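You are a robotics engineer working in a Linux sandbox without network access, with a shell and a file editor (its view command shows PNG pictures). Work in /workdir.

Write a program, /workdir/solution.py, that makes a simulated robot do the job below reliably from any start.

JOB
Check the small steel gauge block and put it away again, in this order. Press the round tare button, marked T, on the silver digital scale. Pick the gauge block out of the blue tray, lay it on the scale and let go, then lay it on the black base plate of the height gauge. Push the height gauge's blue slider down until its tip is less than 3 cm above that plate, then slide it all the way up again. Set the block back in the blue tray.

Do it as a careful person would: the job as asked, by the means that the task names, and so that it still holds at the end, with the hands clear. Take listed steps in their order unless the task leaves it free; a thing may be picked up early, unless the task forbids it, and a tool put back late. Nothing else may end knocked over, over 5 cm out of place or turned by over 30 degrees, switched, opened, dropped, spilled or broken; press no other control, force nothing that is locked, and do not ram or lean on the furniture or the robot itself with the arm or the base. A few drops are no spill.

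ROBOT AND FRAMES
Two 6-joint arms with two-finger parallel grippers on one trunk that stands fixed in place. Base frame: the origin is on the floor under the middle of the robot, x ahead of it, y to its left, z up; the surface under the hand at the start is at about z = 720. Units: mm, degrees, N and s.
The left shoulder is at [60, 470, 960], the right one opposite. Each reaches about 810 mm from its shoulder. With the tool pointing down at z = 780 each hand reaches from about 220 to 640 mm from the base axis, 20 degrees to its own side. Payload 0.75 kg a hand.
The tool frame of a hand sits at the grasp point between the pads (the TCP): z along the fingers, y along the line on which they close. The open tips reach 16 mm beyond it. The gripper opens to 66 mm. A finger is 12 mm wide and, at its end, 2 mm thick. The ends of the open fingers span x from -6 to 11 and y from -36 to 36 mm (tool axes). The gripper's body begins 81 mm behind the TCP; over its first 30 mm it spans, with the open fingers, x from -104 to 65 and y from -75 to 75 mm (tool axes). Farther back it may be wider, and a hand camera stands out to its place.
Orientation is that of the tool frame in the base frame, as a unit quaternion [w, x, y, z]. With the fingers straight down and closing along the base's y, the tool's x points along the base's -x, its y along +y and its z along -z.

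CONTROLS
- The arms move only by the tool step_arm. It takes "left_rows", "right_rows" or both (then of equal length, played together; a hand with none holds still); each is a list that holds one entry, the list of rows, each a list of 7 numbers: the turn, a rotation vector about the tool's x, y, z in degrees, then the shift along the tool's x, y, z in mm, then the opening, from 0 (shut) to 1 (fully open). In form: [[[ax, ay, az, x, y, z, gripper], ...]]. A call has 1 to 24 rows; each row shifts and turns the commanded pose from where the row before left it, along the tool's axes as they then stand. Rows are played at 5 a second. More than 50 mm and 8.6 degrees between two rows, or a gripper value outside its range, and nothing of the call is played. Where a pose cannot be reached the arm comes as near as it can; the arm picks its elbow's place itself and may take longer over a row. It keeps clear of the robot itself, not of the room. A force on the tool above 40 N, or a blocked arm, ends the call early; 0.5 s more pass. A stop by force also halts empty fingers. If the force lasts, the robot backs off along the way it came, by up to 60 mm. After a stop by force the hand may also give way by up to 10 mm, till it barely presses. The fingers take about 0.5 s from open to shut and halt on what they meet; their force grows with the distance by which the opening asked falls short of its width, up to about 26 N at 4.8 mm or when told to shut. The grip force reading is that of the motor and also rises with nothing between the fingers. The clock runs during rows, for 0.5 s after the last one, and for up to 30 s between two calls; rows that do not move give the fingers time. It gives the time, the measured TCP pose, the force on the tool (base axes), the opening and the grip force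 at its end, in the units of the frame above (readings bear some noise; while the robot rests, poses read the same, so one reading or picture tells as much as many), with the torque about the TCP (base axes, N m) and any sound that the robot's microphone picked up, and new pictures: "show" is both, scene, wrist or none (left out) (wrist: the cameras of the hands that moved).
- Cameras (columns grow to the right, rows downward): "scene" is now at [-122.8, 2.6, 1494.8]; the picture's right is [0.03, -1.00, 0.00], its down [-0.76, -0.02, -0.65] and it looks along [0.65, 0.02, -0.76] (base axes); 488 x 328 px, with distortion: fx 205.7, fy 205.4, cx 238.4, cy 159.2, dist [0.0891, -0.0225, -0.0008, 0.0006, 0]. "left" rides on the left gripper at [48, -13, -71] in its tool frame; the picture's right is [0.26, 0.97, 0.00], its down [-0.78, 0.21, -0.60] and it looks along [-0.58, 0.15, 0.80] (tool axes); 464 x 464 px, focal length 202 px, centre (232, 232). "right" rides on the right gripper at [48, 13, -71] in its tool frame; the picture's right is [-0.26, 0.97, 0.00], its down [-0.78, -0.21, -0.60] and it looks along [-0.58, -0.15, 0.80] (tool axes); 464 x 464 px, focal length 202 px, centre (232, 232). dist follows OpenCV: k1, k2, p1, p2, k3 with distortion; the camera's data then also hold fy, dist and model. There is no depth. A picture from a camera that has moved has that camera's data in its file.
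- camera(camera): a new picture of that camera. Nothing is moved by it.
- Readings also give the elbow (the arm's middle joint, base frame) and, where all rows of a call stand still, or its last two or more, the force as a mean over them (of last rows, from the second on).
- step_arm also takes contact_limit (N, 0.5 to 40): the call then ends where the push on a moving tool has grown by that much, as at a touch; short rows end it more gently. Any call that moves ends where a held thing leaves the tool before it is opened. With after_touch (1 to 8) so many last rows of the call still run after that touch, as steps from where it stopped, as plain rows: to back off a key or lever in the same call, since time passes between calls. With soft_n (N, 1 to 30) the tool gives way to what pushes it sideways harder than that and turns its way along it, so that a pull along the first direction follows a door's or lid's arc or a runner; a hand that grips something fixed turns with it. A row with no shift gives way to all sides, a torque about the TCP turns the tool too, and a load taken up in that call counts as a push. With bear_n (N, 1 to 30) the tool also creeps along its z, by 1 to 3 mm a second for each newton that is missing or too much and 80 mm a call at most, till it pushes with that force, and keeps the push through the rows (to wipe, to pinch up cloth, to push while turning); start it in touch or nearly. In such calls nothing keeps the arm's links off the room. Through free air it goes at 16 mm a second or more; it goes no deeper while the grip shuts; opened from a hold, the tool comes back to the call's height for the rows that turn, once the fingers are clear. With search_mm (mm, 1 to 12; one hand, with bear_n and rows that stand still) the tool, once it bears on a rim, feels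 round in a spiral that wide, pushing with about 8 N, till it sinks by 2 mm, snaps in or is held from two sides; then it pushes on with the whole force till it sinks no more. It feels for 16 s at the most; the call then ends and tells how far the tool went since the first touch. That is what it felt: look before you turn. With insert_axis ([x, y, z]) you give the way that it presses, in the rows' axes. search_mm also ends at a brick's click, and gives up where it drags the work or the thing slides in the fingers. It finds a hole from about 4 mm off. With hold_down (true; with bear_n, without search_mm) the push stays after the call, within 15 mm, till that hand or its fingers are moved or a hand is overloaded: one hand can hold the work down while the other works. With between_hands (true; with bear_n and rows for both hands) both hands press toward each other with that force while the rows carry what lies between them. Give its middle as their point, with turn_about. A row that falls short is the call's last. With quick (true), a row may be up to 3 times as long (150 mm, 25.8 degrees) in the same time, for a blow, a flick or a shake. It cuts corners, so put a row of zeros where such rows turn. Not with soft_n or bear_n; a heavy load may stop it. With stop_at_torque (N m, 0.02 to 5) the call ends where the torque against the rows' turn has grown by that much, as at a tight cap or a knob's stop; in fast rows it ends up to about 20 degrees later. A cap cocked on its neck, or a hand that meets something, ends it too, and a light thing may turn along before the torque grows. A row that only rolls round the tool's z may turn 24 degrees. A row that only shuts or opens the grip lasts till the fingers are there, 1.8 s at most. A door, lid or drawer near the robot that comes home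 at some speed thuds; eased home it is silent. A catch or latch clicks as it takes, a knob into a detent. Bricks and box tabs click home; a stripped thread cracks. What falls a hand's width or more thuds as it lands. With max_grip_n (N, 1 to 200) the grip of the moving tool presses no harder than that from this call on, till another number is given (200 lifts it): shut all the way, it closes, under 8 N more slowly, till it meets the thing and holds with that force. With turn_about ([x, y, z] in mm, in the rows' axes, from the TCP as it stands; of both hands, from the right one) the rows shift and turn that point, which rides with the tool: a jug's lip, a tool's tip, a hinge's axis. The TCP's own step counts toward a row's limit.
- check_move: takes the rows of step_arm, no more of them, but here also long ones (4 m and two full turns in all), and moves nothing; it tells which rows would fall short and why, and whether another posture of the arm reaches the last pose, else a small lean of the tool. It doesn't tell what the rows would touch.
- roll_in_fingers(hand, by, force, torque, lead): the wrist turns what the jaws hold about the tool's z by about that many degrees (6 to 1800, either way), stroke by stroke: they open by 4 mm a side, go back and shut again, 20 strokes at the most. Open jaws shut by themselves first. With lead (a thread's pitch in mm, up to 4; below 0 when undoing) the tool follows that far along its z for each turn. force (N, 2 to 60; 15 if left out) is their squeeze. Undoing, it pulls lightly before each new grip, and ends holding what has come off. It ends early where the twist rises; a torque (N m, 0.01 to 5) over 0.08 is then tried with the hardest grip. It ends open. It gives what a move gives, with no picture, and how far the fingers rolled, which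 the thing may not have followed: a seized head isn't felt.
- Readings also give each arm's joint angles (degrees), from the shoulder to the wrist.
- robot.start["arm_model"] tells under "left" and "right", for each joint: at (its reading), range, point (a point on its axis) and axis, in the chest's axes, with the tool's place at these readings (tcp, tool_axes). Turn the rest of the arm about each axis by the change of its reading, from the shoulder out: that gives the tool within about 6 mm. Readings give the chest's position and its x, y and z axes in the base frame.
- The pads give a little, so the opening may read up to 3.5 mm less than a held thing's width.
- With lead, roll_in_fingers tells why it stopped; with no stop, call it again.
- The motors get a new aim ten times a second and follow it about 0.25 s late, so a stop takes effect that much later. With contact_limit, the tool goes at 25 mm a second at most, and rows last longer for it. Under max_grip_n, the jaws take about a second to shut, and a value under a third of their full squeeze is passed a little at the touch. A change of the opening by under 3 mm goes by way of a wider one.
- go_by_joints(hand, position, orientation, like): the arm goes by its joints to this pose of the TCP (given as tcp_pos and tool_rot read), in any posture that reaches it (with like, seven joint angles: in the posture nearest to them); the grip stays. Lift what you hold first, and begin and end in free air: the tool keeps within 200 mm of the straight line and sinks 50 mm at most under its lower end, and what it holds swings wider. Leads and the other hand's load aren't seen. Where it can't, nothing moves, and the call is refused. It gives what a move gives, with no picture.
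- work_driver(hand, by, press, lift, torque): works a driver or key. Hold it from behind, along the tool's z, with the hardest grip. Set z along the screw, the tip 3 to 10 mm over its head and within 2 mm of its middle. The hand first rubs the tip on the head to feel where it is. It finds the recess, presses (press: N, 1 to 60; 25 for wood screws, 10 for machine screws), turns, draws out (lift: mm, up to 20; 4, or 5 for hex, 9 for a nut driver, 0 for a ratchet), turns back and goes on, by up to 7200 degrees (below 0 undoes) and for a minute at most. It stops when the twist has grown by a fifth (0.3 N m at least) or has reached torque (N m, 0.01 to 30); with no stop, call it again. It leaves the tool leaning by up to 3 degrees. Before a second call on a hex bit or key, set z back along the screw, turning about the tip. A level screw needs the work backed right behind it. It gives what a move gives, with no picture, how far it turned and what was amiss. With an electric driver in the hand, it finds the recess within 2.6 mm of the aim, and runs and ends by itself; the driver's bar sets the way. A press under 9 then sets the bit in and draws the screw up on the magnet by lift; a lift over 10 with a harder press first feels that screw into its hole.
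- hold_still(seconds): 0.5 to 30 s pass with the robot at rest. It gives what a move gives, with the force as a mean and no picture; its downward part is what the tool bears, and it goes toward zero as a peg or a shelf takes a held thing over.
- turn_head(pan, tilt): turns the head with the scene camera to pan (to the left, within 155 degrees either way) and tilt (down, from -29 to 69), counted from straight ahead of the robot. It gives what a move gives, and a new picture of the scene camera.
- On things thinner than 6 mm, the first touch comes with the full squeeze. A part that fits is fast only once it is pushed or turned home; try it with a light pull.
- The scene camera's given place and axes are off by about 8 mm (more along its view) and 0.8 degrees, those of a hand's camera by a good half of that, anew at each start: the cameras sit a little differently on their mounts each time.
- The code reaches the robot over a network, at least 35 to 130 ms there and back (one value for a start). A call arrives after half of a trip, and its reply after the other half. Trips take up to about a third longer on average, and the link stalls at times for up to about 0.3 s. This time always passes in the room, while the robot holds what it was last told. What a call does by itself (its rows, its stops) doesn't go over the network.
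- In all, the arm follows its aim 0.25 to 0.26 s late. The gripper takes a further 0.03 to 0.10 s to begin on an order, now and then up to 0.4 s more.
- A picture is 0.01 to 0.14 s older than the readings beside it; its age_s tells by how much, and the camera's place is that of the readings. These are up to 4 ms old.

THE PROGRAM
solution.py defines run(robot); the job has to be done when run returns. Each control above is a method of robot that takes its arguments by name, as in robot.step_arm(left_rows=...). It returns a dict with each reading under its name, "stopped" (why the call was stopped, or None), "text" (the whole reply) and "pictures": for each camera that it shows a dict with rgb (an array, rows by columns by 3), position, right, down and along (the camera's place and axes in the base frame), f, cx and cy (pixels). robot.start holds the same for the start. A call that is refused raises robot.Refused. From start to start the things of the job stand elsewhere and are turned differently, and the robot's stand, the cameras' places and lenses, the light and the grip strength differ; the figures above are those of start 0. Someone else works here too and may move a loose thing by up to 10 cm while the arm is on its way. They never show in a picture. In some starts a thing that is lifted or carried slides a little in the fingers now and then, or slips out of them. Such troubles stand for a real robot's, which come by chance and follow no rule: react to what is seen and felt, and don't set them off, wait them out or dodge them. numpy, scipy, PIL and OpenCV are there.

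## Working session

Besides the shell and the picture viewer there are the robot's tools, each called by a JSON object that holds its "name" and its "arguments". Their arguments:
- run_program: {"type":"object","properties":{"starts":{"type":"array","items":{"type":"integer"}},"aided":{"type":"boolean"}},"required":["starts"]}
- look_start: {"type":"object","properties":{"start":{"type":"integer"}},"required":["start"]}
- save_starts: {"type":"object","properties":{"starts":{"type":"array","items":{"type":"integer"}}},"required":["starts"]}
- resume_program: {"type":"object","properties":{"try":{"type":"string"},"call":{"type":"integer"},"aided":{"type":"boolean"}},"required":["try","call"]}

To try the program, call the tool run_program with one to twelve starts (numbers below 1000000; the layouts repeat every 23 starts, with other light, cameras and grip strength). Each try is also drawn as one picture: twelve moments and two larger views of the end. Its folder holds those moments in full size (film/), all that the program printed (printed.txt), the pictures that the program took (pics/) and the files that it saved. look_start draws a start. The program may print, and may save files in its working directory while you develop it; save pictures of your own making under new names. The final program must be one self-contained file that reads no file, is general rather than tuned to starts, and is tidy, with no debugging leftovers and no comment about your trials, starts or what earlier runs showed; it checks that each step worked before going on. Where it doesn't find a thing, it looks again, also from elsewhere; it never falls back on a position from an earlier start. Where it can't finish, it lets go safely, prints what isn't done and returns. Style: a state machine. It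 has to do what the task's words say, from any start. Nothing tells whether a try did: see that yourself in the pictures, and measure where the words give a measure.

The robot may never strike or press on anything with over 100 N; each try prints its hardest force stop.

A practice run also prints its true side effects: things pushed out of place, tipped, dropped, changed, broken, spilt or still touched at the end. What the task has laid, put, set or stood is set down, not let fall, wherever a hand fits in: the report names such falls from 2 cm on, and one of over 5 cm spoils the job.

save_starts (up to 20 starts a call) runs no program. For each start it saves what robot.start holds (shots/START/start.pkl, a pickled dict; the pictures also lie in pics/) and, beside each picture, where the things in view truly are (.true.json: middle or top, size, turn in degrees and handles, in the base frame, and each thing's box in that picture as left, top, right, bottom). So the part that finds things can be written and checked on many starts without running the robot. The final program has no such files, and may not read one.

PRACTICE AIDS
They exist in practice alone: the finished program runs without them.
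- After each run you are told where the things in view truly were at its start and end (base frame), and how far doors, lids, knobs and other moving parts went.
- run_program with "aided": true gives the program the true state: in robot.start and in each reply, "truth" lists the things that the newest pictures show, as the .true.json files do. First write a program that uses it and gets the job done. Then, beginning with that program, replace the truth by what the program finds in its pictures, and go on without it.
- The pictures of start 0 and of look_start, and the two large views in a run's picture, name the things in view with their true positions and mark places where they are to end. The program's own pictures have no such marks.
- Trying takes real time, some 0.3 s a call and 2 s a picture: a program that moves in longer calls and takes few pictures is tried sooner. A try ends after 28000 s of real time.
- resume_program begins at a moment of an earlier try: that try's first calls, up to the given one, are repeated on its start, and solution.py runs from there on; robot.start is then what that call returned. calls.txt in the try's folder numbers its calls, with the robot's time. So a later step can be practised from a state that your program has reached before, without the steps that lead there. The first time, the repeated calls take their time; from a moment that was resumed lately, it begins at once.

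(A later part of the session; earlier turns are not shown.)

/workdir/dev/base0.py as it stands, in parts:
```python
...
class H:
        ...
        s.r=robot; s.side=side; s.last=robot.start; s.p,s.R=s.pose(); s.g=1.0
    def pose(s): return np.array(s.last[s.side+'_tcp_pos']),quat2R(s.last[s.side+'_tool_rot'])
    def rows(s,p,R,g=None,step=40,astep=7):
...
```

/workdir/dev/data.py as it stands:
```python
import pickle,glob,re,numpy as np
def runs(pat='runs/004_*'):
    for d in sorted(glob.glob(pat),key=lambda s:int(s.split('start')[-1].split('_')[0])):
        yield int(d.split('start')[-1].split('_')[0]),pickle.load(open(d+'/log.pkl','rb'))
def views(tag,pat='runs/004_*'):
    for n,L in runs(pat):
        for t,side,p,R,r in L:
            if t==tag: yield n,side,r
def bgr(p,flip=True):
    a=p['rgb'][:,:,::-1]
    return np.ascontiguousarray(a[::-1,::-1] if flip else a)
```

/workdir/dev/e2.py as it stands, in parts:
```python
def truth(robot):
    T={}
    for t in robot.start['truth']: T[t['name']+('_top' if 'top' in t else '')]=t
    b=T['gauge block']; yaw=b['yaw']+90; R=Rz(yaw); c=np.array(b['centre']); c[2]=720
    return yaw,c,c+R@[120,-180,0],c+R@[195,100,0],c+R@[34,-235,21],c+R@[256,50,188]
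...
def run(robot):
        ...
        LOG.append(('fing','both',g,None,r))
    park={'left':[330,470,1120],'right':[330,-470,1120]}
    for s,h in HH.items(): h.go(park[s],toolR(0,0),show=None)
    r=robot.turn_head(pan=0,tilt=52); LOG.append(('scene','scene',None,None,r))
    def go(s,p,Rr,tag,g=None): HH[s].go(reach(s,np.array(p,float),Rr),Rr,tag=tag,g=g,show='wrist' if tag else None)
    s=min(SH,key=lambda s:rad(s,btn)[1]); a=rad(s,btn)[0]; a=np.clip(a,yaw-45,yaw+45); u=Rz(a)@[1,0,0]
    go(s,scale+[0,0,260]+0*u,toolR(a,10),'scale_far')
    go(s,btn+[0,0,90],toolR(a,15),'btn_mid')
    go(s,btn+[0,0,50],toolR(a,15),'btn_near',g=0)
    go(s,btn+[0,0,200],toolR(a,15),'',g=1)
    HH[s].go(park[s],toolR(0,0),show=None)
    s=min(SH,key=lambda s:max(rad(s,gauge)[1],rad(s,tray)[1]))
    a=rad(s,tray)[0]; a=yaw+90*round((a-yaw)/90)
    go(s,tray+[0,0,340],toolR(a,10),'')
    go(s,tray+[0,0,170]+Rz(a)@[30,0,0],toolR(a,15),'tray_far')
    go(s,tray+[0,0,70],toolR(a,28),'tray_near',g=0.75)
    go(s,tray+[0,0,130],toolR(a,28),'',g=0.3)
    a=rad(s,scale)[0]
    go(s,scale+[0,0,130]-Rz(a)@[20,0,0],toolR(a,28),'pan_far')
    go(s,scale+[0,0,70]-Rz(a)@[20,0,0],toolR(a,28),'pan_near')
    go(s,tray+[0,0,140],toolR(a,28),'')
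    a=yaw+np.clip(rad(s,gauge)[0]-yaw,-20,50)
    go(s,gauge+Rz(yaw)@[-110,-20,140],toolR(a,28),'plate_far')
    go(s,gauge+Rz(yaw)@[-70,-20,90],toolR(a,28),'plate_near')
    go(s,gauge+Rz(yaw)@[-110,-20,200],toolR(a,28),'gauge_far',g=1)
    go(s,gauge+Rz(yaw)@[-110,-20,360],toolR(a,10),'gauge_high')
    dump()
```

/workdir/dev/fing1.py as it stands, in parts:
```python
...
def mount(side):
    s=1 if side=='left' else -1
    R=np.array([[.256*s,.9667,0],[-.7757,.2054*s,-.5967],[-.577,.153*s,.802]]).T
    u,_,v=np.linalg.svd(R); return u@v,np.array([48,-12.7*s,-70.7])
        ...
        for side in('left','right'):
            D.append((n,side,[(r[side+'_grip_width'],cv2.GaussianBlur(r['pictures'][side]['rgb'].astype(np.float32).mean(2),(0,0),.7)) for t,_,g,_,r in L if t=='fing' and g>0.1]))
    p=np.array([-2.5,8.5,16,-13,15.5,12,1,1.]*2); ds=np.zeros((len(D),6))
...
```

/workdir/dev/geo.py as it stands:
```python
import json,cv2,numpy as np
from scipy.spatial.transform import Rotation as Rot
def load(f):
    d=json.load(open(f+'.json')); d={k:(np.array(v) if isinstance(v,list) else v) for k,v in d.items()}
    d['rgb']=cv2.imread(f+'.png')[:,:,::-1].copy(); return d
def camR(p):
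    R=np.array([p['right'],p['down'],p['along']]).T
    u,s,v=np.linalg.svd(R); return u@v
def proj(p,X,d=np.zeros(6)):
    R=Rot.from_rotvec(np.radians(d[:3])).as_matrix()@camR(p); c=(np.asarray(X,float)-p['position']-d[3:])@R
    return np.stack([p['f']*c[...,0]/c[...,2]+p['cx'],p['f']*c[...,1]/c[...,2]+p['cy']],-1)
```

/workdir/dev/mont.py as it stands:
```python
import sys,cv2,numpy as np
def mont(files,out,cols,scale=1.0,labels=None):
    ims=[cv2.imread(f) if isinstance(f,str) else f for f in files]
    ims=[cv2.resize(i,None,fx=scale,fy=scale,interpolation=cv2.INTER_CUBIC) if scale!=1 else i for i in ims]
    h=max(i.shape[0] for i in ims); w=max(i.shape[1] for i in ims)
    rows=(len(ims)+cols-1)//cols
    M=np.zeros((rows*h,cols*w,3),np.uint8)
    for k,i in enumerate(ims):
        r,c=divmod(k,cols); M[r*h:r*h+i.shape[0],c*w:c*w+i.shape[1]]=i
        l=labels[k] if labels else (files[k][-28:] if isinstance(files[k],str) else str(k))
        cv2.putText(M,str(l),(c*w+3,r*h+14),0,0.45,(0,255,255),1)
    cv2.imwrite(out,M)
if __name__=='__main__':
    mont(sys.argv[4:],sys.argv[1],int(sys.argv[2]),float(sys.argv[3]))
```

```bash
mkdir -p /workdir/src; cd /workdir; cat > src/a_head.py <<'E'
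"""Tare the scale, weigh and gauge the steel block, and put it back in its tray.

Things are found by fitting wire models of them to the edges in the pictures.  The same fit
tells how the hand really lies to the bench, so the arms' soft joints are made up for at each
look.  Poses are chosen by reach and clearance, and a state machine runs and checks the steps.
"""
import itertools
import math

import cv2
import numpy as np
from scipy.spatial.transform import Rotation

BENCH = 720.0
EX, EY, EZ = np.eye(3)


# ---------------------------------------------------------------- geometry

def turn(vector):
    """Rotation matrix of a rotation vector in degrees."""
    return cv2.Rodrigues(np.radians(np.asarray(vector, float)))[0]


def turn_vector(rot):
    return Rotation.from_matrix(rot).as_rotvec(degrees=True)


def yawed(angle):
    return turn(angle * EZ)


def wrap(angle, period=360.0):
    return (angle + period / 2) % period - period / 2


def nearest_rotation(matrix):
    u, _, v = np.linalg.svd(matrix)
    return u @ v


def norm(vector):
    return float(np.linalg.norm(vector))


def span(reach, step):
    return np.arange(-int(reach / step), int(reach / step) + 1) * float(step)


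def grid(*axes):
    return np.array(list(itertools.product(*axes)), float)

E
cat > src/b_models.py <<'E'

# ---------------------------------------------------------------- models of the things

# What sets the inside of an outline off from its outside: weights of (light, blue, green).
ANY, BLUE, DARK, GREEN, PALE = range(5)
CONTRAST = np.array([[0, 0, 0], [0, 1, 0], [-0.6, 0, 0], [0, 0, 3], [0.1, -0.7, 0]], np.float32)
EDGE = np.dtype([("at", "3f4"), ("along", "3f4"), ("out", "3f4"), ("face1", "3f4"), ("face2", "3f4"),
                 ("kind", "i4"), ("flat", "?"), ("slides", "?")])


def edge_points(at, along, out, face1, face2, kind, flat=False):
    edges = np.zeros(len(at), EDGE)
    for name, value in zip(EDGE.names, (at, along, out, face1, face2, kind, flat)):
        edges[name] = value
    return edges


def rounded(centre, u, v, half_u, half_v, radius, step):
    """Points and outward directions round a rectangle with rounded corners."""
    points, outs = [], []
    for a, b, half_a, half_b in ((u, v, half_u, half_v), (v, -u, half_v, half_u),
                                 (-u, -v, half_u, half_v), (-v, u, half_v, half_u)):
        count = round(2 * (half_b - radius) / step)
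        for i in range(count):
            points.append(a * half_a + b * (half_b - radius) * ((2 * i + 1) / count - 1))
            outs.append(a)
        count = round(math.pi / 2 * radius / step)
        for i in range(count):
            angle = (i + 0.5) / count * math.pi / 2
            outs.append(a * math.cos(angle) + b * math.sin(angle))
            points.append(a * (half_a - radius) + b * (half_b - radius) + radius * outs[-1])
    return np.add(centre, points), np.array(outs)


def mark(centre, u, v, half_u, half_v, radius, kind, step):
    """The outline of something printed on a face."""
    at, out = rounded(centre, u, v, half_u, half_v, radius, step)
    face = np.cross(u, v)
    return edge_points(at, np.cross(face, out), out, face, face, kind, True)


def rim(centre, half_x, half_y, radius, kind, step, up=1):
    """The level edge round the top (up 1) or the foot (up -1) of a body."""
    at, out = rounded(centre, EX, EY, half_x, half_y, radius, step)
    return edge_points(at, np.cross(EZ, out), out + up * EZ, out, up * EZ, kind)


def cuboid(centre, half, kind, step):
    parts = [rim(np.add(centre, up * half[2] * EZ), half[0], half[1], 0, kind, step, up) for up in (1, -1)]
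    count = round(2 * half[2] / step)
    for sx, sy in itertools.product((1, -1), repeat=2):
        at = [np.add(centre, np.multiply(half, (sx, sy, (2 * i + 1) / count - 1))) for i in range(count)]
        if at:
            parts.append(edge_points(at, EZ, sx * EX + sy * EY, sx * EX, sy * EY, kind))
    return np.concatenate(parts)


def sliding(edges):
    edges["slides"] = True
    return edges


class Model:
    """Edges and solid boxes (centre, half size, slides) of a thing, about the middle of its foot."""

    def __init__(self, edges, boxes, symmetry=360):
        self.edges = np.concatenate(edges)
        self.boxes = boxes
        self.symmetry = symmetry


class Thing:
    """A model standing level at a place; travel is how far its sliding part is down."""

    def __init__(self, model, x, y, yaw, z=BENCH, travel=0.0):
        self.model = model
        self.place = np.array([x, y, z], float)
        self.yaw = yaw
        self.travel = travel
        self.score = 0.0
        self.seen = 0.0

    def moved(self, dx=0.0, dy=0.0, dyaw=0.0, dtravel=0.0):
        return Thing(self.model, self.place[0] + dx, self.place[1] + dy, self.yaw + dyaw,
                     self.place[2], self.travel + dtravel)

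    def to_world(self, local):
        return np.asarray(local) @ yawed(self.yaw).T + self.place

    def to_local(self, points):
        return (points - self.place) @ yawed(self.yaw)

    def edge_places(self):
        edges = self.model.edges
        return edges["at"] - np.outer(edges["slides"], self.travel * EZ)

    def boxes(self):
        for centre, half, slides in self.model.boxes:
            yield np.subtract(centre, slides * self.travel * EZ), np.array(half, float)

    def distance(self, points):
        """Distance of each point from the solid parts, below 0 inside."""
        local = self.to_local(points)
        nearest = np.full(local.shape[:-1], np.inf)
        for centre, half in self.boxes():
            gap = np.abs(local - centre) - half
            outside = np.linalg.norm(np.maximum(gap, 0), axis=-1)
            nearest = np.minimum(nearest, outside + np.minimum(gap.max(-1), 0))
        return nearest

    def hides(self, points, eye):
        """Which points have a solid part between them and the eye."""
        start = self.to_local(points)
        way = self.to_local(eye) - start
        way[np.abs(way) < 1e-6] = 1e-6
        hidden = np.zeros(len(points), bool)
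        for centre, half in self.boxes():
            half = np.maximum(half - 1.5, 0.3)
            low, high = (centre - half - start) / way, (centre + half - start) / way
            enter, leave = np.minimum(low, high).max(1), np.maximum(low, high).min(1)
            hidden |= (enter < leave) & (enter < 1) & (enter * np.linalg.norm(way, axis=1) > 4)
        return hidden

E
cat > src/d_vision.py <<'E'

# ---------------------------------------------------------------- vision

BINS = 16


def strength(across, along, kind):
    """How much of an edge of that kind the channels' steps make, from 0 to 1."""
    weights = CONTRAST[kind]
    gains = np.array([1.0, 1.3, 2.0], np.float32)
    plain = np.sqrt(np.square(across * gains).sum(-1)) - 0.8 * np.sqrt(np.square(along * gains).sum(-1))
    typed = (across * weights).sum(-1) - 0.8 * np.abs((along * weights).sum(-1))
    step = np.maximum(np.where(kind == ANY, plain, typed) - 0.008, 0)
    return step / (step + 0.035)


class View:
    """A picture with its camera; level holds the turns about x and y and the rise that set it right."""

    def __init__(self, picture, rot, eye, pivot, blind=None):
        rgb = np.asarray(picture["rgb"])
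        self.f = float(picture["f"])
        self.centre = np.array([picture["cx"] - 0.5, picture["cy"] - 0.5])
        if "dist" in picture:
            lens = np.array([[self.f, 0, self.centre[0]], [0, picture.get("fy", self.f), self.centre[1]], [0, 0, 1]])
            ideal = lens.copy()
            ideal[1, 1] = self.f
            rgb = cv2.undistort(rgb, lens, np.asarray(picture["dist"], float), None, ideal)
        self.rgb = rgb
        self.height, self.width = rgb.shape[:2]
        red, green, blue = cv2.split(np.log(cv2.GaussianBlur(rgb.astype(np.float32), (0, 0), 0.7) + 12))
        chroma = cv2.GaussianBlur(cv2.merge([blue - red, green - (red + blue) / 2]), (0, 0), 0.7)
        self.channels = np.dstack([(red + green + blue) / 3, chroma])
        self.gx = cv2.Sobel(self.channels, cv2.CV_32F, 1, 0, scale=1 / 8)
        self.gy = cv2.Sobel(self.channels, cv2.CV_32F, 0, 1, scale=1 / 8)
        self.clear = np.zeros((self.height, self.width), bool)
        self.clear[3:-3, 3:-3] = True
        if blind is not None:
            self.clear &= ~blind
        self.rot, self.eye, self.pivot = rot, eye, pivot
        self.level = np.zeros(3)
        self.maps = {}

    def camera(self, level=None):
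        level = self.level if level is None else level
        tip = turn([level[0], level[1], 0])
        return tip @ self.rot, self.pivot + tip @ (self.eye - self.pivot) + level[2] * EZ

    def pixels(self, points, level=None):
        rot, eye = self.camera(level)
        local = (points - eye) @ rot
        return self.f * local[..., :2] / np.maximum(local[..., 2:], 1) + self.centre

    def shows(self, pixels):
        col, row = np.rint(np.clip(pixels, 0, [self.width - 1, self.height - 1])).astype(int).T
        return self.clear[row, col].T

    def sight(self, thing, shifts, level=None, keep=slice(None)):
        """For each shift of the thing and each edge point: pixel, outward normal, kind, facing."""
        rot, eye = self.camera(level)
        edges = thing.model.edges[keep]
        into = (yawed(thing.yaw).T @ rot).astype(np.float32)
        at = (thing.edge_places()[keep] @ into + (thing.place - eye) @ rot).astype(np.float32)
        shifts = (shifts @ rot).astype(np.float32)

        def dot(vectors):
            return shifts @ vectors.T + (at * vectors).sum(1)

        along = edges["along"] @ into
        x, y, z = (shifts[:, None, i] + at[:, i] for i in range(3))
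        side = np.sign(dot(np.cross(edges["out"] @ into, along)))
        normal_x = side * (along[:, 1] * z - along[:, 2] * y)
        normal_y = side * (along[:, 2] * x - along[:, 0] * z)
        front1, front2 = dot(edges["face1"] @ into) < 0, dot(edges["face2"] @ into) < 0
        kind = np.where(edges["flat"] | (front1 != front2), edges["kind"], ANY)
        zoom = self.f / np.maximum(z, 1)
        centre = self.centre.astype(np.float32)
        return x * zoom + centre[0], y * zoom + centre[1], normal_x, normal_y, kind, (front1 | front2) & (z > 15)

    def strength_maps(self, slack):
        """Edge strength by kind and direction, as found within slack pixels; -1 where blind."""
        if slack not in self.maps:
            maps = np.empty((len(CONTRAST), BINS, self.height, self.width), np.float32)
            for i in range(BINS):
                cos, sin = math.cos(2 * math.pi * i / BINS), math.sin(2 * math.pi * i / BINS)
                across, along = -(cos * self.gx + sin * self.gy), cos * self.gy - sin * self.gx
                wide, long = (np.zeros((2 * slack + 7,) * 2, np.uint8) for _ in range(2))
                for kernel, way in ((wide, (slack * cos, slack * sin)), (long, (-2 * sin, 2 * cos))):
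                    way = np.rint(way).astype(int)
                    cv2.line(kernel, tuple(slack + 3 - way), tuple(slack + 3 + way), 1)
                for kind in range(len(CONTRAST)):
                    found = strength(across, along, kind).astype(np.float32) * self.clear
                    maps[kind, i] = cv2.dilate(cv2.filter2D(found, -1, long / long.sum()), wide)
            maps[..., ~self.clear] = -1
            self.maps[slack] = maps
        return self.maps[slack]

    def rate(self, thing, shifts, slack, keep):
        """Mean edge strength of the thing at each shift, lowered where little of it is in sight."""
        col, row, normal_x, normal_y, kind, facing = self.sight(thing, shifts, keep=keep)
        direction = np.rint(np.arctan2(normal_y, normal_x) * (BINS / 2 / math.pi)).astype(np.int32) % BINS
        col = np.clip(col + 0.5, 0, self.width - 1).astype(np.int32)
        row = np.clip(row + 0.5, 0, self.height - 1).astype(np.int32)
        found = self.strength_maps(slack).ravel()[((kind * BINS + direction) * self.height + row) * self.width + col]
        facing &= found >= 0
        return (found * facing).sum(1) / (facing.sum(1) + 0.08 * facing.shape[1])

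    def search(self, guess, shifts, turns, slack, count):
        """The likeliest few places of a thing among these shifts and turns of a guess."""
        keep = slice(None, None, 1 + len(guess.model.edges) // 130)
        rates = np.array([self.rate(guess.moved(dyaw=angle), shifts, slack, keep) for angle in turns])
        apart = 0.15 * np.ptp(guess.model.edges["at"][:, :2], axis=0).max()
        found = []
        while len(found) < count and rates.max() > 0:
            i, j = np.unravel_index(rates.argmax(), rates.shape)
            found.append(guess.moved(shifts[j, 0], shifts[j, 1], turns[i]))
            alike = np.abs(wrap(turns - turns[i], guess.model.symmetry)) < 15
            rates[np.ix_(alike, np.linalg.norm(shifts - shifts[j], axis=1) < apart)] = 0
        return found

    def edges_near(self, pixels, normals, kinds, reach):
        """For each point the strongest edge within reach along its normal, and its strength."""
        steps = span(reach + 1, 0.5)
        tangents = normals[:, ::-1] * [-1, 1]
        line = pixels[:, None] + steps[None, :, None] * normals[:, None]
        gx = gy = 0
        for aside in (-1.5, 0, 1.5):
            at = (line + aside * tangents[:, None]).astype(np.float32)
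            gx = gx + cv2.remap(self.gx, at, None, cv2.INTER_LINEAR) / 3
            gy = gy + cv2.remap(self.gy, at, None, cv2.INTER_LINEAR) / 3
        nx, ny = normals[:, 0, None, None], normals[:, 1, None, None]
        found = strength(-(nx * gx + ny * gy), nx * gy - ny * gx, kinds[:, None]) * self.shows(line)
        left, mid, right = found[:, :-2], found[:, 1:-1], found[:, 2:]
        peak = mid * (mid >= left) * (mid >= right)
        best = (np.arange(len(pixels)), (peak * np.exp(-0.5 * (steps[1:-1] / reach) ** 2)).argmax(1))
        finer = 0.25 * (right - left)[best] / np.maximum((2 * mid - left - right)[best], 1e-6)
        return pixels + (steps[1:-1][best[1]] + np.clip(finer, -0.25, 0.25))[:, None] * normals, peak[best]

    def matches(self, thing, level, others, reach):
        """The thing's edge points in sight: index, normal, matching pixel, strength."""
        col, row, normal_x, normal_y, kind, facing = (a[0] for a in self.sight(thing, np.zeros((1, 3)), level))
        pixels, normals = np.stack([col, row], 1), np.stack([normal_x, normal_y], 1)
        index = np.flatnonzero(facing & self.shows(pixels))
        for other in [thing] + others:
            index = index[~other.hides(thing.to_world(thing.edge_places()[index]), self.camera(level)[1])]
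        normals = normals[index] / np.maximum(np.linalg.norm(normals[index], axis=1, keepdims=True), 1e-9)
        if not len(index):
            return index, normals, normals, np.zeros(0)
        return (index, normals) + self.edges_near(pixels[index], normals, kind[index], reach)

    def fit(self, guesses, spreads, level_spread, reaches, others=()):
        """Fit things (x, y, yaw, travel) and the level together; returns both, with scores."""
        spread = np.concatenate([level_spread, *spreads]) + 1e-3
        change = np.zeros(len(spread))

        def moved(change):
            return [g.moved(*change[3 + 4 * i:7 + 4 * i]) for i, g in enumerate(guesses)], self.level + change[:3]

        def match_all(reach):
            things, level = moved(change)
            return [self.matches(t, level, [o for o in things if o is not t] + list(others), reach) for t in things]

        for reach in reaches:
            found = match_all(reach)

            def misses(change):
                things, level = moved(change)
                return np.concatenate([((self.pixels(t.to_world(t.edge_places()[index]), level) - to) * normals).sum(1)
                                       for t, (index, normals, to, _) in zip(things, found)])

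            miss = misses(change)
            slopes = np.array([(misses(change + 0.01 * e) - miss) / 0.01 for e in np.eye(len(change))]).T
            step = robust_step(miss, slopes, np.concatenate([f[3] for f in found]), reach, change, spread)
            change = change + step
        things, level = moved(change)
        for thing, (index, _, _, found) in zip(things, match_all(1.0)):
            thing.seen = len(index) / len(thing.model.edges)
            thing.score = found.sum() / (len(index) + 0.04 * len(thing.model.edges))
        return things, level


def robust_step(miss, slopes, trust, reach, change, spread):
    """A least-squares step that discounts stray edges and is held back by the prior spreads."""
    step = np.zeros(len(change))
    for width in (0.8, 0.5, 0.35, 0.35):
        weight = 0.5 * trust / (1 + ((miss + slopes @ step) / (width * reach + 0.2)) ** 2) ** 2 / max(1, reach / 3)
        normal = slopes.T @ (slopes * weight[:, None]) + np.diag(spread ** -2.0)
        step = -np.linalg.solve(normal, slopes.T @ (weight * miss) + change / spread ** 2)
    return step

E
cat > dev/pm.py <<'E'
# parametric models for measuring
import sys; sys.path.insert(0,'/workdir/dev')
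for f in ['a_head','b_models','d_vision']: exec(open(f'/workdir/src/{f}.py').read())
from data import *
import fing1
P0=dict(
tray=dict(tx=72.5,ty=57.5,tr=8,bx=70,by=55,br=8,bz=1),
scale=dict(hx=110,hy=85,r=22,z=17.5,lx=-84,ly=10,lhx=14,lhy=35,kx=-86,ky=-55,kr=9,kz=21),
gauge=dict(sx=58,sz=189,shx=18,shy=33,shz=28,lz=195,lhy=26,lhz=10,fx=64,fhx=16,fhy=30,fz=54,cx=62,chx=7,chy=11,px=62,phx=12,phy=16,pz=273,phz=3,tx=60,ty=-47,tz=188,thx=13,thy=15,thz=5,ex=90,ey=85))
def build(name,p,ref=None):
    g=type('P',(),p)
    if name=='tray':
        return Model([rim((0,0,35),g.tx,g.ty,g.tr,BLUE,7),rim((0,0,g.bz),g.bx,g.by,g.br,BLUE,9,-1)],
          [((s*71,0,17.5),(1.5,57.5,17.5),0) for s in(1,-1)]+[((0,s*56,17.5),(72.5,1.5,17.5),0) for s in(1,-1)]+[((0,0,2),(72,57,2),0)],180)
    if name=='scale':
        return Model([rim((0,0,g.z),g.hx,g.hy,g.r,ANY,11),mark((g.lx,g.ly,18),EX,EY,g.lhx,g.lhy,0,GREEN,6.2),mark((g.kx,g.ky,g.kz),EX,EY,g.kr,g.kr,g.kr,DARK,3.5)],[((0,0,9),(110,85,9),0)])
    if name=='gauge':
        return Model([cuboid((0,0,20),(g.ex,g.ey,20),ANY,13.1),rim((g.fx,0,g.fz),g.fhx,g.fhy,0,DARK,8),rim((g.fx,0,40),g.fhx,g.fhy,0,DARK,8,-1),
           cuboid((g.cx,0,162),(g.chx,g.chy,108),ANY,13)[-68:],cuboid((g.px,0,g.pz),(g.phx,g.phy,g.phz),DARK,8),
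           sliding(cuboid((g.sx,0,g.sz),(g.shx,g.shy,g.shz),BLUE,7)),sliding(mark((g.sx-g.shx,0,g.lz),EZ,EY,g.lhz,g.lhy,0,PALE,5)),sliding(cuboid((g.tx,g.ty,g.tz),(g.thx,g.thy,g.thz),ANY,6))],
           [((0,0,20),(90,85,20),0),((g.fx,0,47),(g.fhx,g.fhy,7),0),((g.cx,0,160),(g.chx,g.chy,112),0),((g.sx,0,g.sz),(g.shx,g.shy,g.shz),1),((g.tx,g.ty,g.tz),(g.thx,g.thy,g.thz),1),((20,0,168),(20,5,5),1)])
BLOCK=Model([cuboid((0,0,4.5),(17.5,10,4.5),ANY,2.5)],[((0,0,4.5),(17.5,10,4.5),0)],180)
MOUNTS=pickle.load(open('/workdir/dev/mounts.pkl','rb'))
def hull(w,s):
    h=w/2
    return [np.array([(x,s*(h+y),z) for x,y,z in pts]) for pts in ([(-1,-1,17),(11,-1,17),(11,3,17),(-26,4,-55),(-26,30,-55),(19,22,-28),(19,3,-28)],[(19,3,-24),(19,28,-24),(26,3,-42),(26,32,-42),(-26,4,-55),(-26,32,-55),(-26,4,-80),(-26,32,-80),(22,4,-78),(22,32,-78)])]
def wview(n,side,r):
    d=MOUNTS[n,side]; R,c=fing1.mount(side); R=turn(d[:3])@R; c=c+d[3:]
    q=r[side+'_tool_rot']; T=Rotation.from_quat([*q[1:],q[0]]).as_matrix(); p=np.array(r[side+'_tcp_pos'])
    m=np.zeros((464,464),np.uint8)
    for s in(1,-1):
        for H in hull(r[side+'_grip_width'],s):
            l=(H-c)@R; u=202*l[:,:2]/np.maximum(l[:,2:],2)+231.5
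            cv2.fillConvexPoly(m,cv2.convexHull(u.astype(np.int32)),1)
    return View(r['pictures'][side],T@R,p+T@c,p,cv2.dilate(m,np.ones((5,5)))>0)
def truths(r,M):
    b=[t for t in r['truth'] if t['name']=='gauge block'][0]; yaw=b['yaw']+90; c=np.array(b['centre']); R=yawed(yaw)
    o={'tray':(0,0,0),'scale':(120,-180,0),'gauge':(195,100,0)}
    T={k:Thing(M[k],*(c+R@v)[:2],yaw) for k,v in o.items()}; T['block']=Thing(BLOCK,*c[:2],yaw,724); return T
def draw(v,things,level=None,s=2,flip=True):
    im=cv2.resize(np.ascontiguousarray(v.rgb[:,:,::-1]),None,fx=s,fy=s,interpolation=cv2.INTER_CUBIC)
    m=cv2.resize((~v.clear).astype(np.uint8),None,fx=s,fy=s,interpolation=0)>0; im[m,2]=np.minimum(im[m,2],215)+40
    for t in things:
        i,n,to,f=v.matches(t,level,[o for o in things if o is not t],1.0)
        for u,ff in zip(v.pixels(t.to_world(t.edge_places()[i]),level),f): cv2.circle(im,tuple(np.rint((u+.5)*s-.5).astype(int)),1,(0,255,0) if ff>.3 else (0,0,255),-1)
    return np.ascontiguousarray(im[::-1,::-1]) if flip else im
def locate(v,t):
    best=None
    for g in v.search(t,grid(span(48,6),span(48,6),[0]),span(8,4),4,3):
        (f,),lv=v.fit([g],[(30,30,8,0)],(4,4,15),(9,6,4,3,2,1.5))
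        if best is None or f.score>best[0].score: best=f,lv
    return best
E
cat > dev/t1.py <<'E'
from pm import *
from mont import mont
import time
M={k:build(k,p) for k,p in P0.items()}; ims=[];lab=[]
for tag,name in [('scale_far','scale'),('btn_mid','scale'),('tray_far','tray'),('gauge_far','gauge')]:
    for n,s,r in list(views(tag))[1:9:3]:
        t0=time.time(); v=wview(n,s,r); t,lv=locate(v,truths(r,M)[name]); ims.append(draw(v,[t],lv)); lab.append(f'{n} {tag} {t.score:.2f} {lv.round(1)}'); print(lab[-1],round(time.time()-t0,1))
mont(ims,'v/a.png',4,.52,lab)
E
python3 dev/t1.py
```

```text
2 scale_far 0.59 [-2.3  0.4  4.3] 5.6
6 scale_far 0.68 [ 1.7 -1.2  3.8] 5.4
14 scale_far 0.60 [ 1.3 -3.3  7.1] 5.4
2 btn_mid 0.58 [-2.3  0.6  4.3] 5.3
6 btn_mid 0.52 [-3.5  0.8  6.6] 5.4
14 btn_mid 0.49 [ 2.3 -1.4  7.3] 5.3
2 tray_far 0.66 [-2.1 -0.8  2.9] 5.4
6 tray_far 0.64 [ 1.8 -2.9  5.2] 5.3
14 tray_far 0.66 [ 1.7 -3.1  4.1] 5.3
2 gauge_far 0.60 [-2.5  1.   4.3] 5.4
6 gauge_far 0.37 [ 2.9  2.3 18.8] 5.5
14 gauge_far 0.24 [ 0.5  2.9 14.1] 5.6
```

View /workdir/v/a.png

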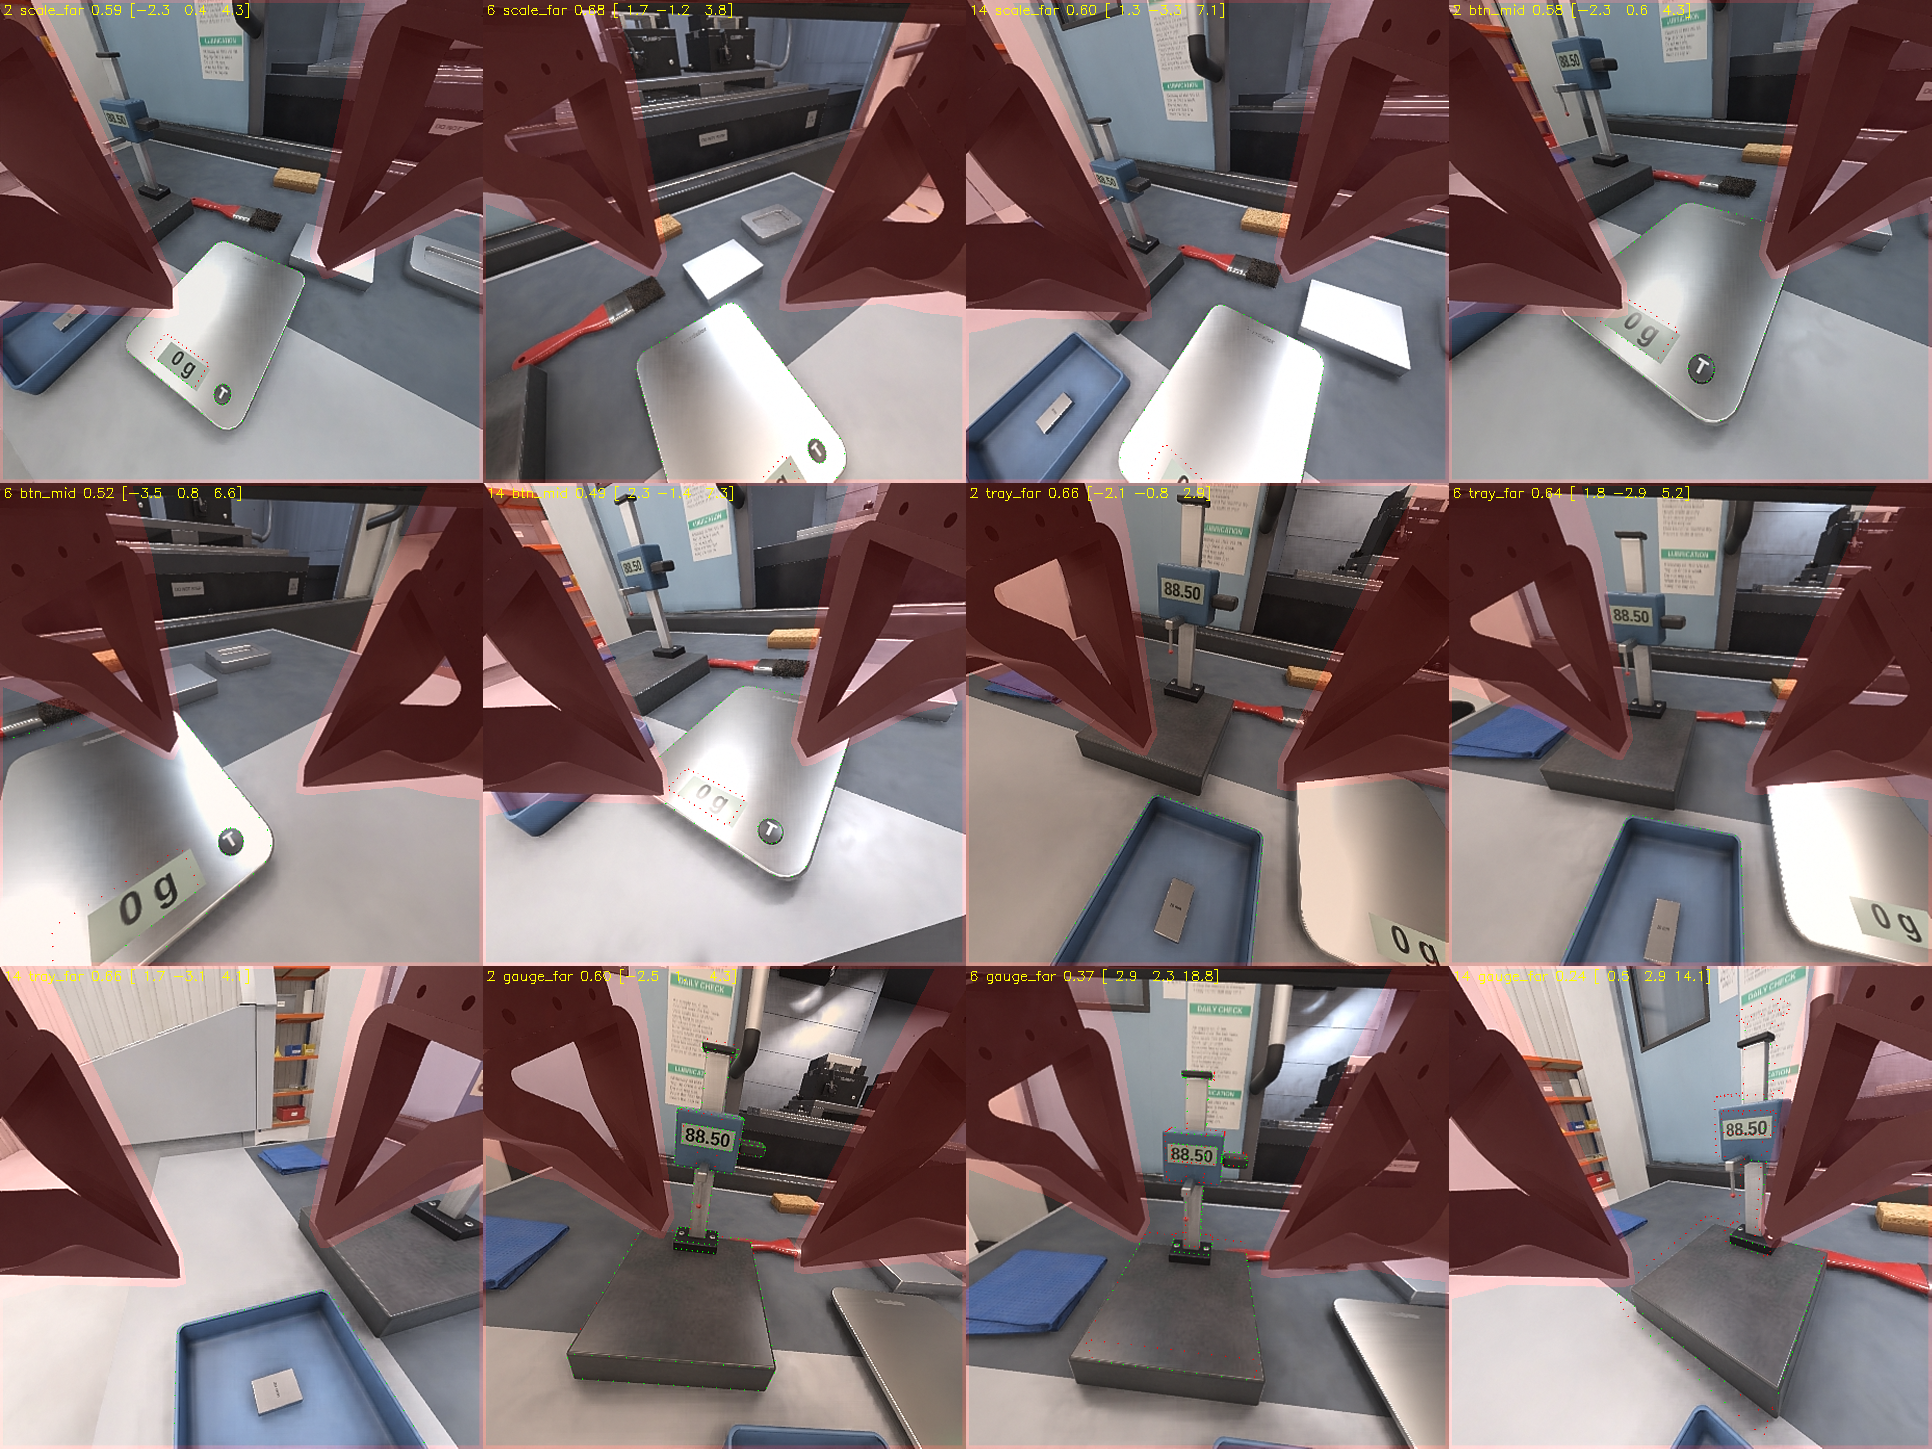

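```bash
cd /workdir; python3 - <<'E'
s=open('src/d_vision.py').read()
a=s.index('def strength('); b=s.index('class View')
s=s[:a]+'''def strength(across, along, kind):
    """How much of an edge of that kind the steps in (light, blue, green) make, from 0 to 1."""
    if kind == ANY:
        across, along = (np.sqrt(a[0] ** 2 + 1.7 * a[1] ** 2 + 4 * a[2] ** 2) for a in (across, along))
    else:
        across, along = (sum(w * c for w, c in zip(CONTRAST[kind], a) if w) for a in (across, along))
    step = np.maximum(across - 0.8 * np.abs(along) - 0.008, 0)
    return step / (step + 0.035)


'''+s[b:]
s=s.replace('''        self.gx = cv2.Sobel(self.channels, cv2.CV_32F, 1, 0, scale=1 / 8)
        self.gy = cv2.Sobel(self.channels, cv2.CV_32F, 0, 1, scale=1 / 8)
''','''        self.gx = np.array([cv2.Sobel(c, cv2.CV_32F, 1, 0, scale=1 / 8) for c in self.channels])
        self.gy = np.array([cv2.Sobel(c, cv2.CV_32F, 0, 1, scale=1 / 8) for c in self.channels])
''')
s=s.replace('''        chroma = cv2.GaussianBlur(cv2.merge([blue - red, green - (red + blue) / 2]), (0, 0), 0.7)
        self.channels = np.dstack([(red + green + blue) / 3, chroma])
''','''        chroma = [cv2.GaussianBlur(c, (0, 0), 0.7) for c in (blue - red, green - (red + blue) / 2)]
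        self.channels = [(red + green + blue) / 3] + chroma
''')
a=s.index('    def strength_maps('); b=s.index('    def edges_near')
s=s[:a]+'''    def strength_maps(self, slack):
        """Edge strength by kind and direction, as found within slack pixels; -1 where blind."""
        if self.strengths is None:
            self.strengths = np.empty((len(CONTRAST), BINS, self.height, self.width), np.float32)
            for i, (cos, sin) in enumerate(DIRECTIONS):
                across, along = -(cos * self.gx + sin * self.gy), cos * self.gy - sin * self.gx
                smear = stroke(-sin, cos, 2)
                for kind in range(len(CONTRAST)):
                    found = strength(across, along, kind) * self.clear
                    self.strengths[kind, i] = cv2.filter2D(found, -1, smear / smear.sum())
        if slack not in self.maps:
            self.maps[slack] = np.array([[np.where(self.clear, cv2.dilate(found, stroke(*way, slack)), -1)
                                          for found, way in zip(kind, DIRECTIONS)] for kind in self.strengths])
        return self.maps[slack]

    def rate(self, thing, shifts, level, slack):
        """Mean edge strength of the thing at each shift, lowered where little of it is in sight."""
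        keep = slice(None, None, 1 + len(thing.model.edges) // 130)
        col, row, normal_x, normal_y, kind, facing = self.sight(thing, shifts, level, keep)
        direction = np.rint(np.arctan2(normal_y, normal_x) * (BINS / 2 / math.pi)).astype(np.int32) % BINS
        col = np.clip(col + 0.5, 0, self.width - 1).astype(np.int32)
        row = np.clip(row + 0.5, 0, self.height - 1).astype(np.int32)
        found = self.strength_maps(slack).ravel()[((kind * BINS + direction) * self.height + row) * self.width + col]
        facing &= found >= 0
        return (found * facing).sum(1) / (facing.sum(1) + 0.08 * facing.shape[1])

    def search(self, guess, shifts, turns, levels, slack, count):
        """The likeliest few (thing, level) among these shifts and turns of a guess and these levels."""
        tries = list(itertools.product(turns, levels))
        rates = np.array([self.rate(guess.moved(dyaw=angle), shifts, level, slack) for angle, level in tries])
        apart = 0.1 * np.ptp(guess.model.edges["at"][:, :2], axis=0).max()
        found = []
        while len(found) < count and rates.max() > 0:
            i, j = np.unravel_index(rates.argmax(), rates.shape)
            angle, level = tries[i]
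            found.append((guess.moved(shifts[j, 0], shifts[j, 1], angle), level))
            alike = [abs(wrap(a - angle, guess.model.symmetry)) < 15 and norm(lv - level) < 0.1 for a, lv in tries]
            rates[np.ix_(alike, np.linalg.norm(shifts - shifts[j], axis=1) < apart)] = 0
        return found

'''+s[b:]
s=s.replace('''        gx = gy = 0
        for aside in (-1.5, 0, 1.5):
            at = (line + aside * tangents[:, None]).astype(np.float32)
            gx = gx + cv2.remap(self.gx, at, None, cv2.INTER_LINEAR) / 3
            gy = gy + cv2.remap(self.gy, at, None, cv2.INTER_LINEAR) / 3
        nx, ny = normals[:, 0, None, None], normals[:, 1, None, None]
        found = strength(-(nx * gx + ny * gy), nx * gy - ny * gx, kinds[:, None]) * self.shows(line)
''','''        lines = [(line + aside * tangents[:, None]).astype(np.float32) for aside in (-1.5, 0, 1.5)]
        gx, gy = (np.array([sum(cv2.remap(c, at, None, cv2.INTER_LINEAR) for at in lines) / 3 for c in slope])
                  for slope in (self.gx, self.gy))
        across, along = -(normals[:, :1] * gx + normals[:, 1:] * gy), normals[:, :1] * gy - normals[:, 1:] * gx
        found = self.shows(line).astype(float)
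        for kind in set(kinds):
            found[kinds == kind] *= strength(across[:, kinds == kind], along[:, kinds == kind], kind)
''')
s=s.replace("        self.maps = {}\n","        self.strengths, self.maps = None, {}\n")
s=s.replace('''BINS = 16
''','''BINS = 16
DIRECTIONS = [(math.cos(2 * math.pi * i / BINS), math.sin(2 * math.pi * i / BINS)) for i in range(BINS)]


def stroke(cos, sin, half):
    """A line kernel."""
    way = np.rint([half * cos, half * sin]).astype(int)
    return cv2.line(np.zeros((2 * half + 1,) * 2, np.uint8), tuple(half - way), tuple(half + way), 1)
''')
s=s.replace("def fit(self, guesses, spreads, level_spread, reaches, others=()):","def fit(self, guesses, spreads, level, level_spread, reaches, others=()):")
s=s.replace("        change = np.zeros(len(spread))\n","        change = np.r_[level - self.level, np.zeros(4 * len(guesses))]\n")
open('src/d_vision.py','w').write(s)
s=open('src/b_models.py').read()
s=s.replace("CONTRAST = np.array([[0, 0, 0], [0, 1, 0], [-0.6, 0, 0], [0, 0, 3], [0.1, -0.7, 0]], np.float32)","CONTRAST = [None, (0, 1, 0), (-0.6, 0, 0), (0, 0, 3), (0.1, -0.7, 0)]")
open('src/b_models.py','w').write(s)
s=open('dev/pm.py').read()
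s=s[:s.index('def locate')]+'''def locate(v,t):
    best=None
    for g,l in v.search(t,grid(span(42,6),span(42,6),[0]),span(4,4),grid(span(3,3),span(3,3),[4]),4,4):
        (f,),lv=v.fit([g],[(30,30,8,0)],l,(4,4,15),(9,6,4,3,2,1.5))
        if best is None or f.score>best[0].score: best=f,lv
    return best
'''
s=s.replace("lx=-84,ly=10,lhx=14,lhy=35","lx=-87,ly=0,lhx=14,lhy=32")
open('dev/pm.py','w').write(s)
E
cat > dev/ba2.py <<'E'
from pm import *
import time
name=sys.argv[1]
tags={'tray':['tray_far','tray_near','gauge_high'],'scale':['scale_far','btn_mid','btn_near','pan_far'],'gauge':['gauge_far','gauge_high','tray_far','plate_far','scale_far']}[name]
fix={'tray':['tx'],'scale':['hx','z'],'gauge':['ex']}[name]
p=dict(P0[name]); M={k:build(k,q) for k,q in P0.items()}; S=[]
for tag in tags:
    for n,s,r in views(tag):
        t0=time.time(); v=wview(n,s,r); T=truths(r,M); b=locate(v,T[name]); v.strengths=None; v.maps={}
        if b and b[0].score>.42 and b[0].seen>.25: S.append([v,*b,n,tag,T[name]])
print(len(S),'views',round(time.time()-t0,1),'s each')
keys=[k for k in p if k not in fix]
for reach in (4,3,2,2,1.5,1.5,1.5):
    m0=build(name,p); dX=[]
    for k in keys:
        m1=build(name,{**p,k:p[k]+.01})
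        dX.append((m1.edges['at']-m0.edges['at'])/.01 if len(m1.edges)==len(m0.edges) else 0*m0.edges['at'])
    H=np.eye(len(keys))*.1; g=np.zeros(len(keys))
    for e in S:
        v,t,lv=e[:3]; t.model=m0; (t,),lv=v.fit([t],[(30,30,8,0)],lv,(4,4,15),(reach,reach)); e[1:3]=t,lv
        i,N,to,f=v.matches(t,lv,[],reach); X=t.edge_places()[i]
        ms=lambda t,lv,X:((v.pixels(t.to_world(X),lv)-to)*N).sum(1)
        r0=ms(t,lv,X)
        Jp=np.array([(ms(t,lv,X+.1*d[i])-r0)/.1 for d in dX]).T
        Jc=np.array([(ms(t.moved(*(.01*a[:3])),lv+.01*a[3:],X)-r0)/.01 for a in np.eye(6)]).T
        w=f/(1+(r0/(.4*reach))**2)**2
        A=Jc.T@(Jc*w[:,None])+1e-3*np.eye(6); B=Jp.T@(Jc*w[:,None]); K=B@np.linalg.inv(A)
        H+=Jp.T@(Jp*w[:,None])-K@B.T; g+=Jp.T@(w*r0)-K@(Jc.T@(w*r0))
    d=-np.linalg.solve(H,g)
    for k,x in zip(keys,d): p[k]+=x
print({k:round(float(x),1) for k,x in p.items()},np.mean([e[1].score for e in S]))
for n in (1,2,14): print(n,[(e[4],e[2].round(1).tolist(),(e[1].place-e[5].place)[:2].round().tolist(),round(float(e[1].yaw-e[5].yaw),1),round(float(e[1].score),2)) for e in S if e[3]==n])
E
(python3 dev/ba2.py tray > /tmp/t.txt; python3 dev/ba2.py scale >> /tmp/t.txt) & python3 dev/ba2.py gauge; wait; cat /tmp/t.txt
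```

```text
44 views 0.5 s each
{'sx': 63.6, 'sz': 191.8, 'shx': 19.8, 'shy': 33.6, 'shz': 28.3, 'lz': 198.0, 'lhy': 28.2, 'lhz': 10.8, 'fx': 68.8, 'fhx': 20.2, 'fhy': 30.2, 'fz': 52.0, 'cx': 68.1, 'chx': 5.2, 'chy': 12.1, 'px': 67.7, 'phx': 9.3, 'phy': 15.6, 'pz': 278.0, 'phz': 1.8, 'tx': 62.8, 'ty': -49.3, 'tz': 190.9, 'thx': 13.5, 'thy': 14.4, 'thz': 5.3, 'ex': 90.0, 'ey': 85.5} 0.5959873130795204
1 [('gauge_far', [0.9, 1.7, 5.4], [-4.0, -7.0], -1.3, 0.61), ('gauge_high', [0.8, 1.2, 7.9], [-2.0, -8.0], -0.8, 0.57), ('plate_far', [0.9, 1.2, 4.7], [-2.0, -7.0], -1.3, 0.58), ('scale_far', [3.0, 2.0, 12.5], [-17.0, 4.0], 4.2, 0.58)]
2 [('gauge_far', [-2.1, 0.6, 7.2], [0.0, -6.0], -2.9, 0.65), ('gauge_high', [-1.4, 0.2, 8.4], [-1.0, -5.0], -2.6, 0.63), ('tray_far', [-1.8, 0.6, 8.1], [7.0, -6.0], -2.8, 0.64), ('plate_far', [-2.0, 0.3, 5.6], [2.0, -6.0], -3.1, 0.6), ('scale_far', [-2.2, -0.3, 6.7], [2.0, 7.0], 0.7, 0.6)]
14 [('gauge_far', [1.5, -4.4, 10.5], [9.0, -21.0], -2.2, 0.62), ('gauge_high', [0.9, -4.4, 9.0], [5.0, -11.0], -0.6, 0.6), ('scale_far', [0.6, -3.8, 11.5], [8.0, -15.0], -1.8, 0.62)]
32 views 0.4 s each
{'tx': 72.5, 'ty': 56.8, 'tr': 8.5, 'bx': 70.8, 'by': 55.1, 'br': 7.5, 'bz': 1.2} 0.6236883108426196
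1 [('tray_far', [0.6, -0.0, 4.4], [2.0, -7.0], -1.5, 0.62), ('tray_near', [-1.1, 1.1, 1.5], [1.0, -3.0], -0.4, 0.59), ('gauge_high', [0.8, -0.4, -4.7], [2.0, 0.0], -1.9, 0.63)]
2 [('tray_far', [-2.1, -0.8, 0.7], [-0.0, 1.0], -3.2, 0.66), ('tray_near', [-3.6, -0.2, 1.2], [1.0, -1.0], -3.2, 0.64), ('gauge_high', [0.0, -0.3, -1.1], [-5.0, 16.0], -3.3, 0.64)]
14 [('tray_far', [1.8, -3.2, 4.2], [3.0, -13.0], -1.3, 0.65), ('gauge_high', [0.3, -2.6, 11.9], [-3.0, -11.0], -0.5, 0.65)]
48 views 0.4 s each
{'hx': 110.0, 'hy': 84.8, 'r': 20.3, 'z': 17.5, 'lx': -86.2, 'ly': -0.2, 'lhx': 12.1, 'lhy': 30.5, 'kx': -86.3, 'ky': -56.2, 'kr': 9.1, 'kz': 18.8} 0.6406591432988017
1 [('scale_far', [4.1, 2.7, 6.3], [-2.0, -2.0], 3.8, 0.69), ('btn_mid', [3.7, 1.5, 3.7], [-5.0, 8.0], 5.8, 0.55), ('btn_near', [3.5, 2.0, 3.0], [-7.0, 8.0], 6.0, 0.54), ('pan_far', [0.8, 1.5, -0.7], [-5.0, -4.0], -0.7, 0.65)]
2 [('scale_far', [-1.5, -0.2, 1.0], [-2.0, 2.0], -0.4, 0.7), ('btn_mid', [-1.2, -0.5, -1.5], [0.0, -0.0], -0.9, 0.63), ('btn_near', [-1.0, 0.6, -1.9], [-1.0, -0.0], -0.9, 0.63), ('pan_far', [-2.3, 1.3, 3.6], [-3.0, -0.0], -2.6, 0.73)]
14 [('scale_far', [1.7, -4.1, 6.0], [-0.0, -6.0], -1.7, 0.72), ('btn_mid', [3.0, -2.9, 1.9], [9.0, -23.0], -3.7, 0.56), ('btn_near', [3.0, -1.6, 0.0], [9.0, -24.0], -3.7, 0.67), ('pan_far', [1.6, -3.2, 7.2], [9.0, -15.0], -3.8, 0.52)]
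```

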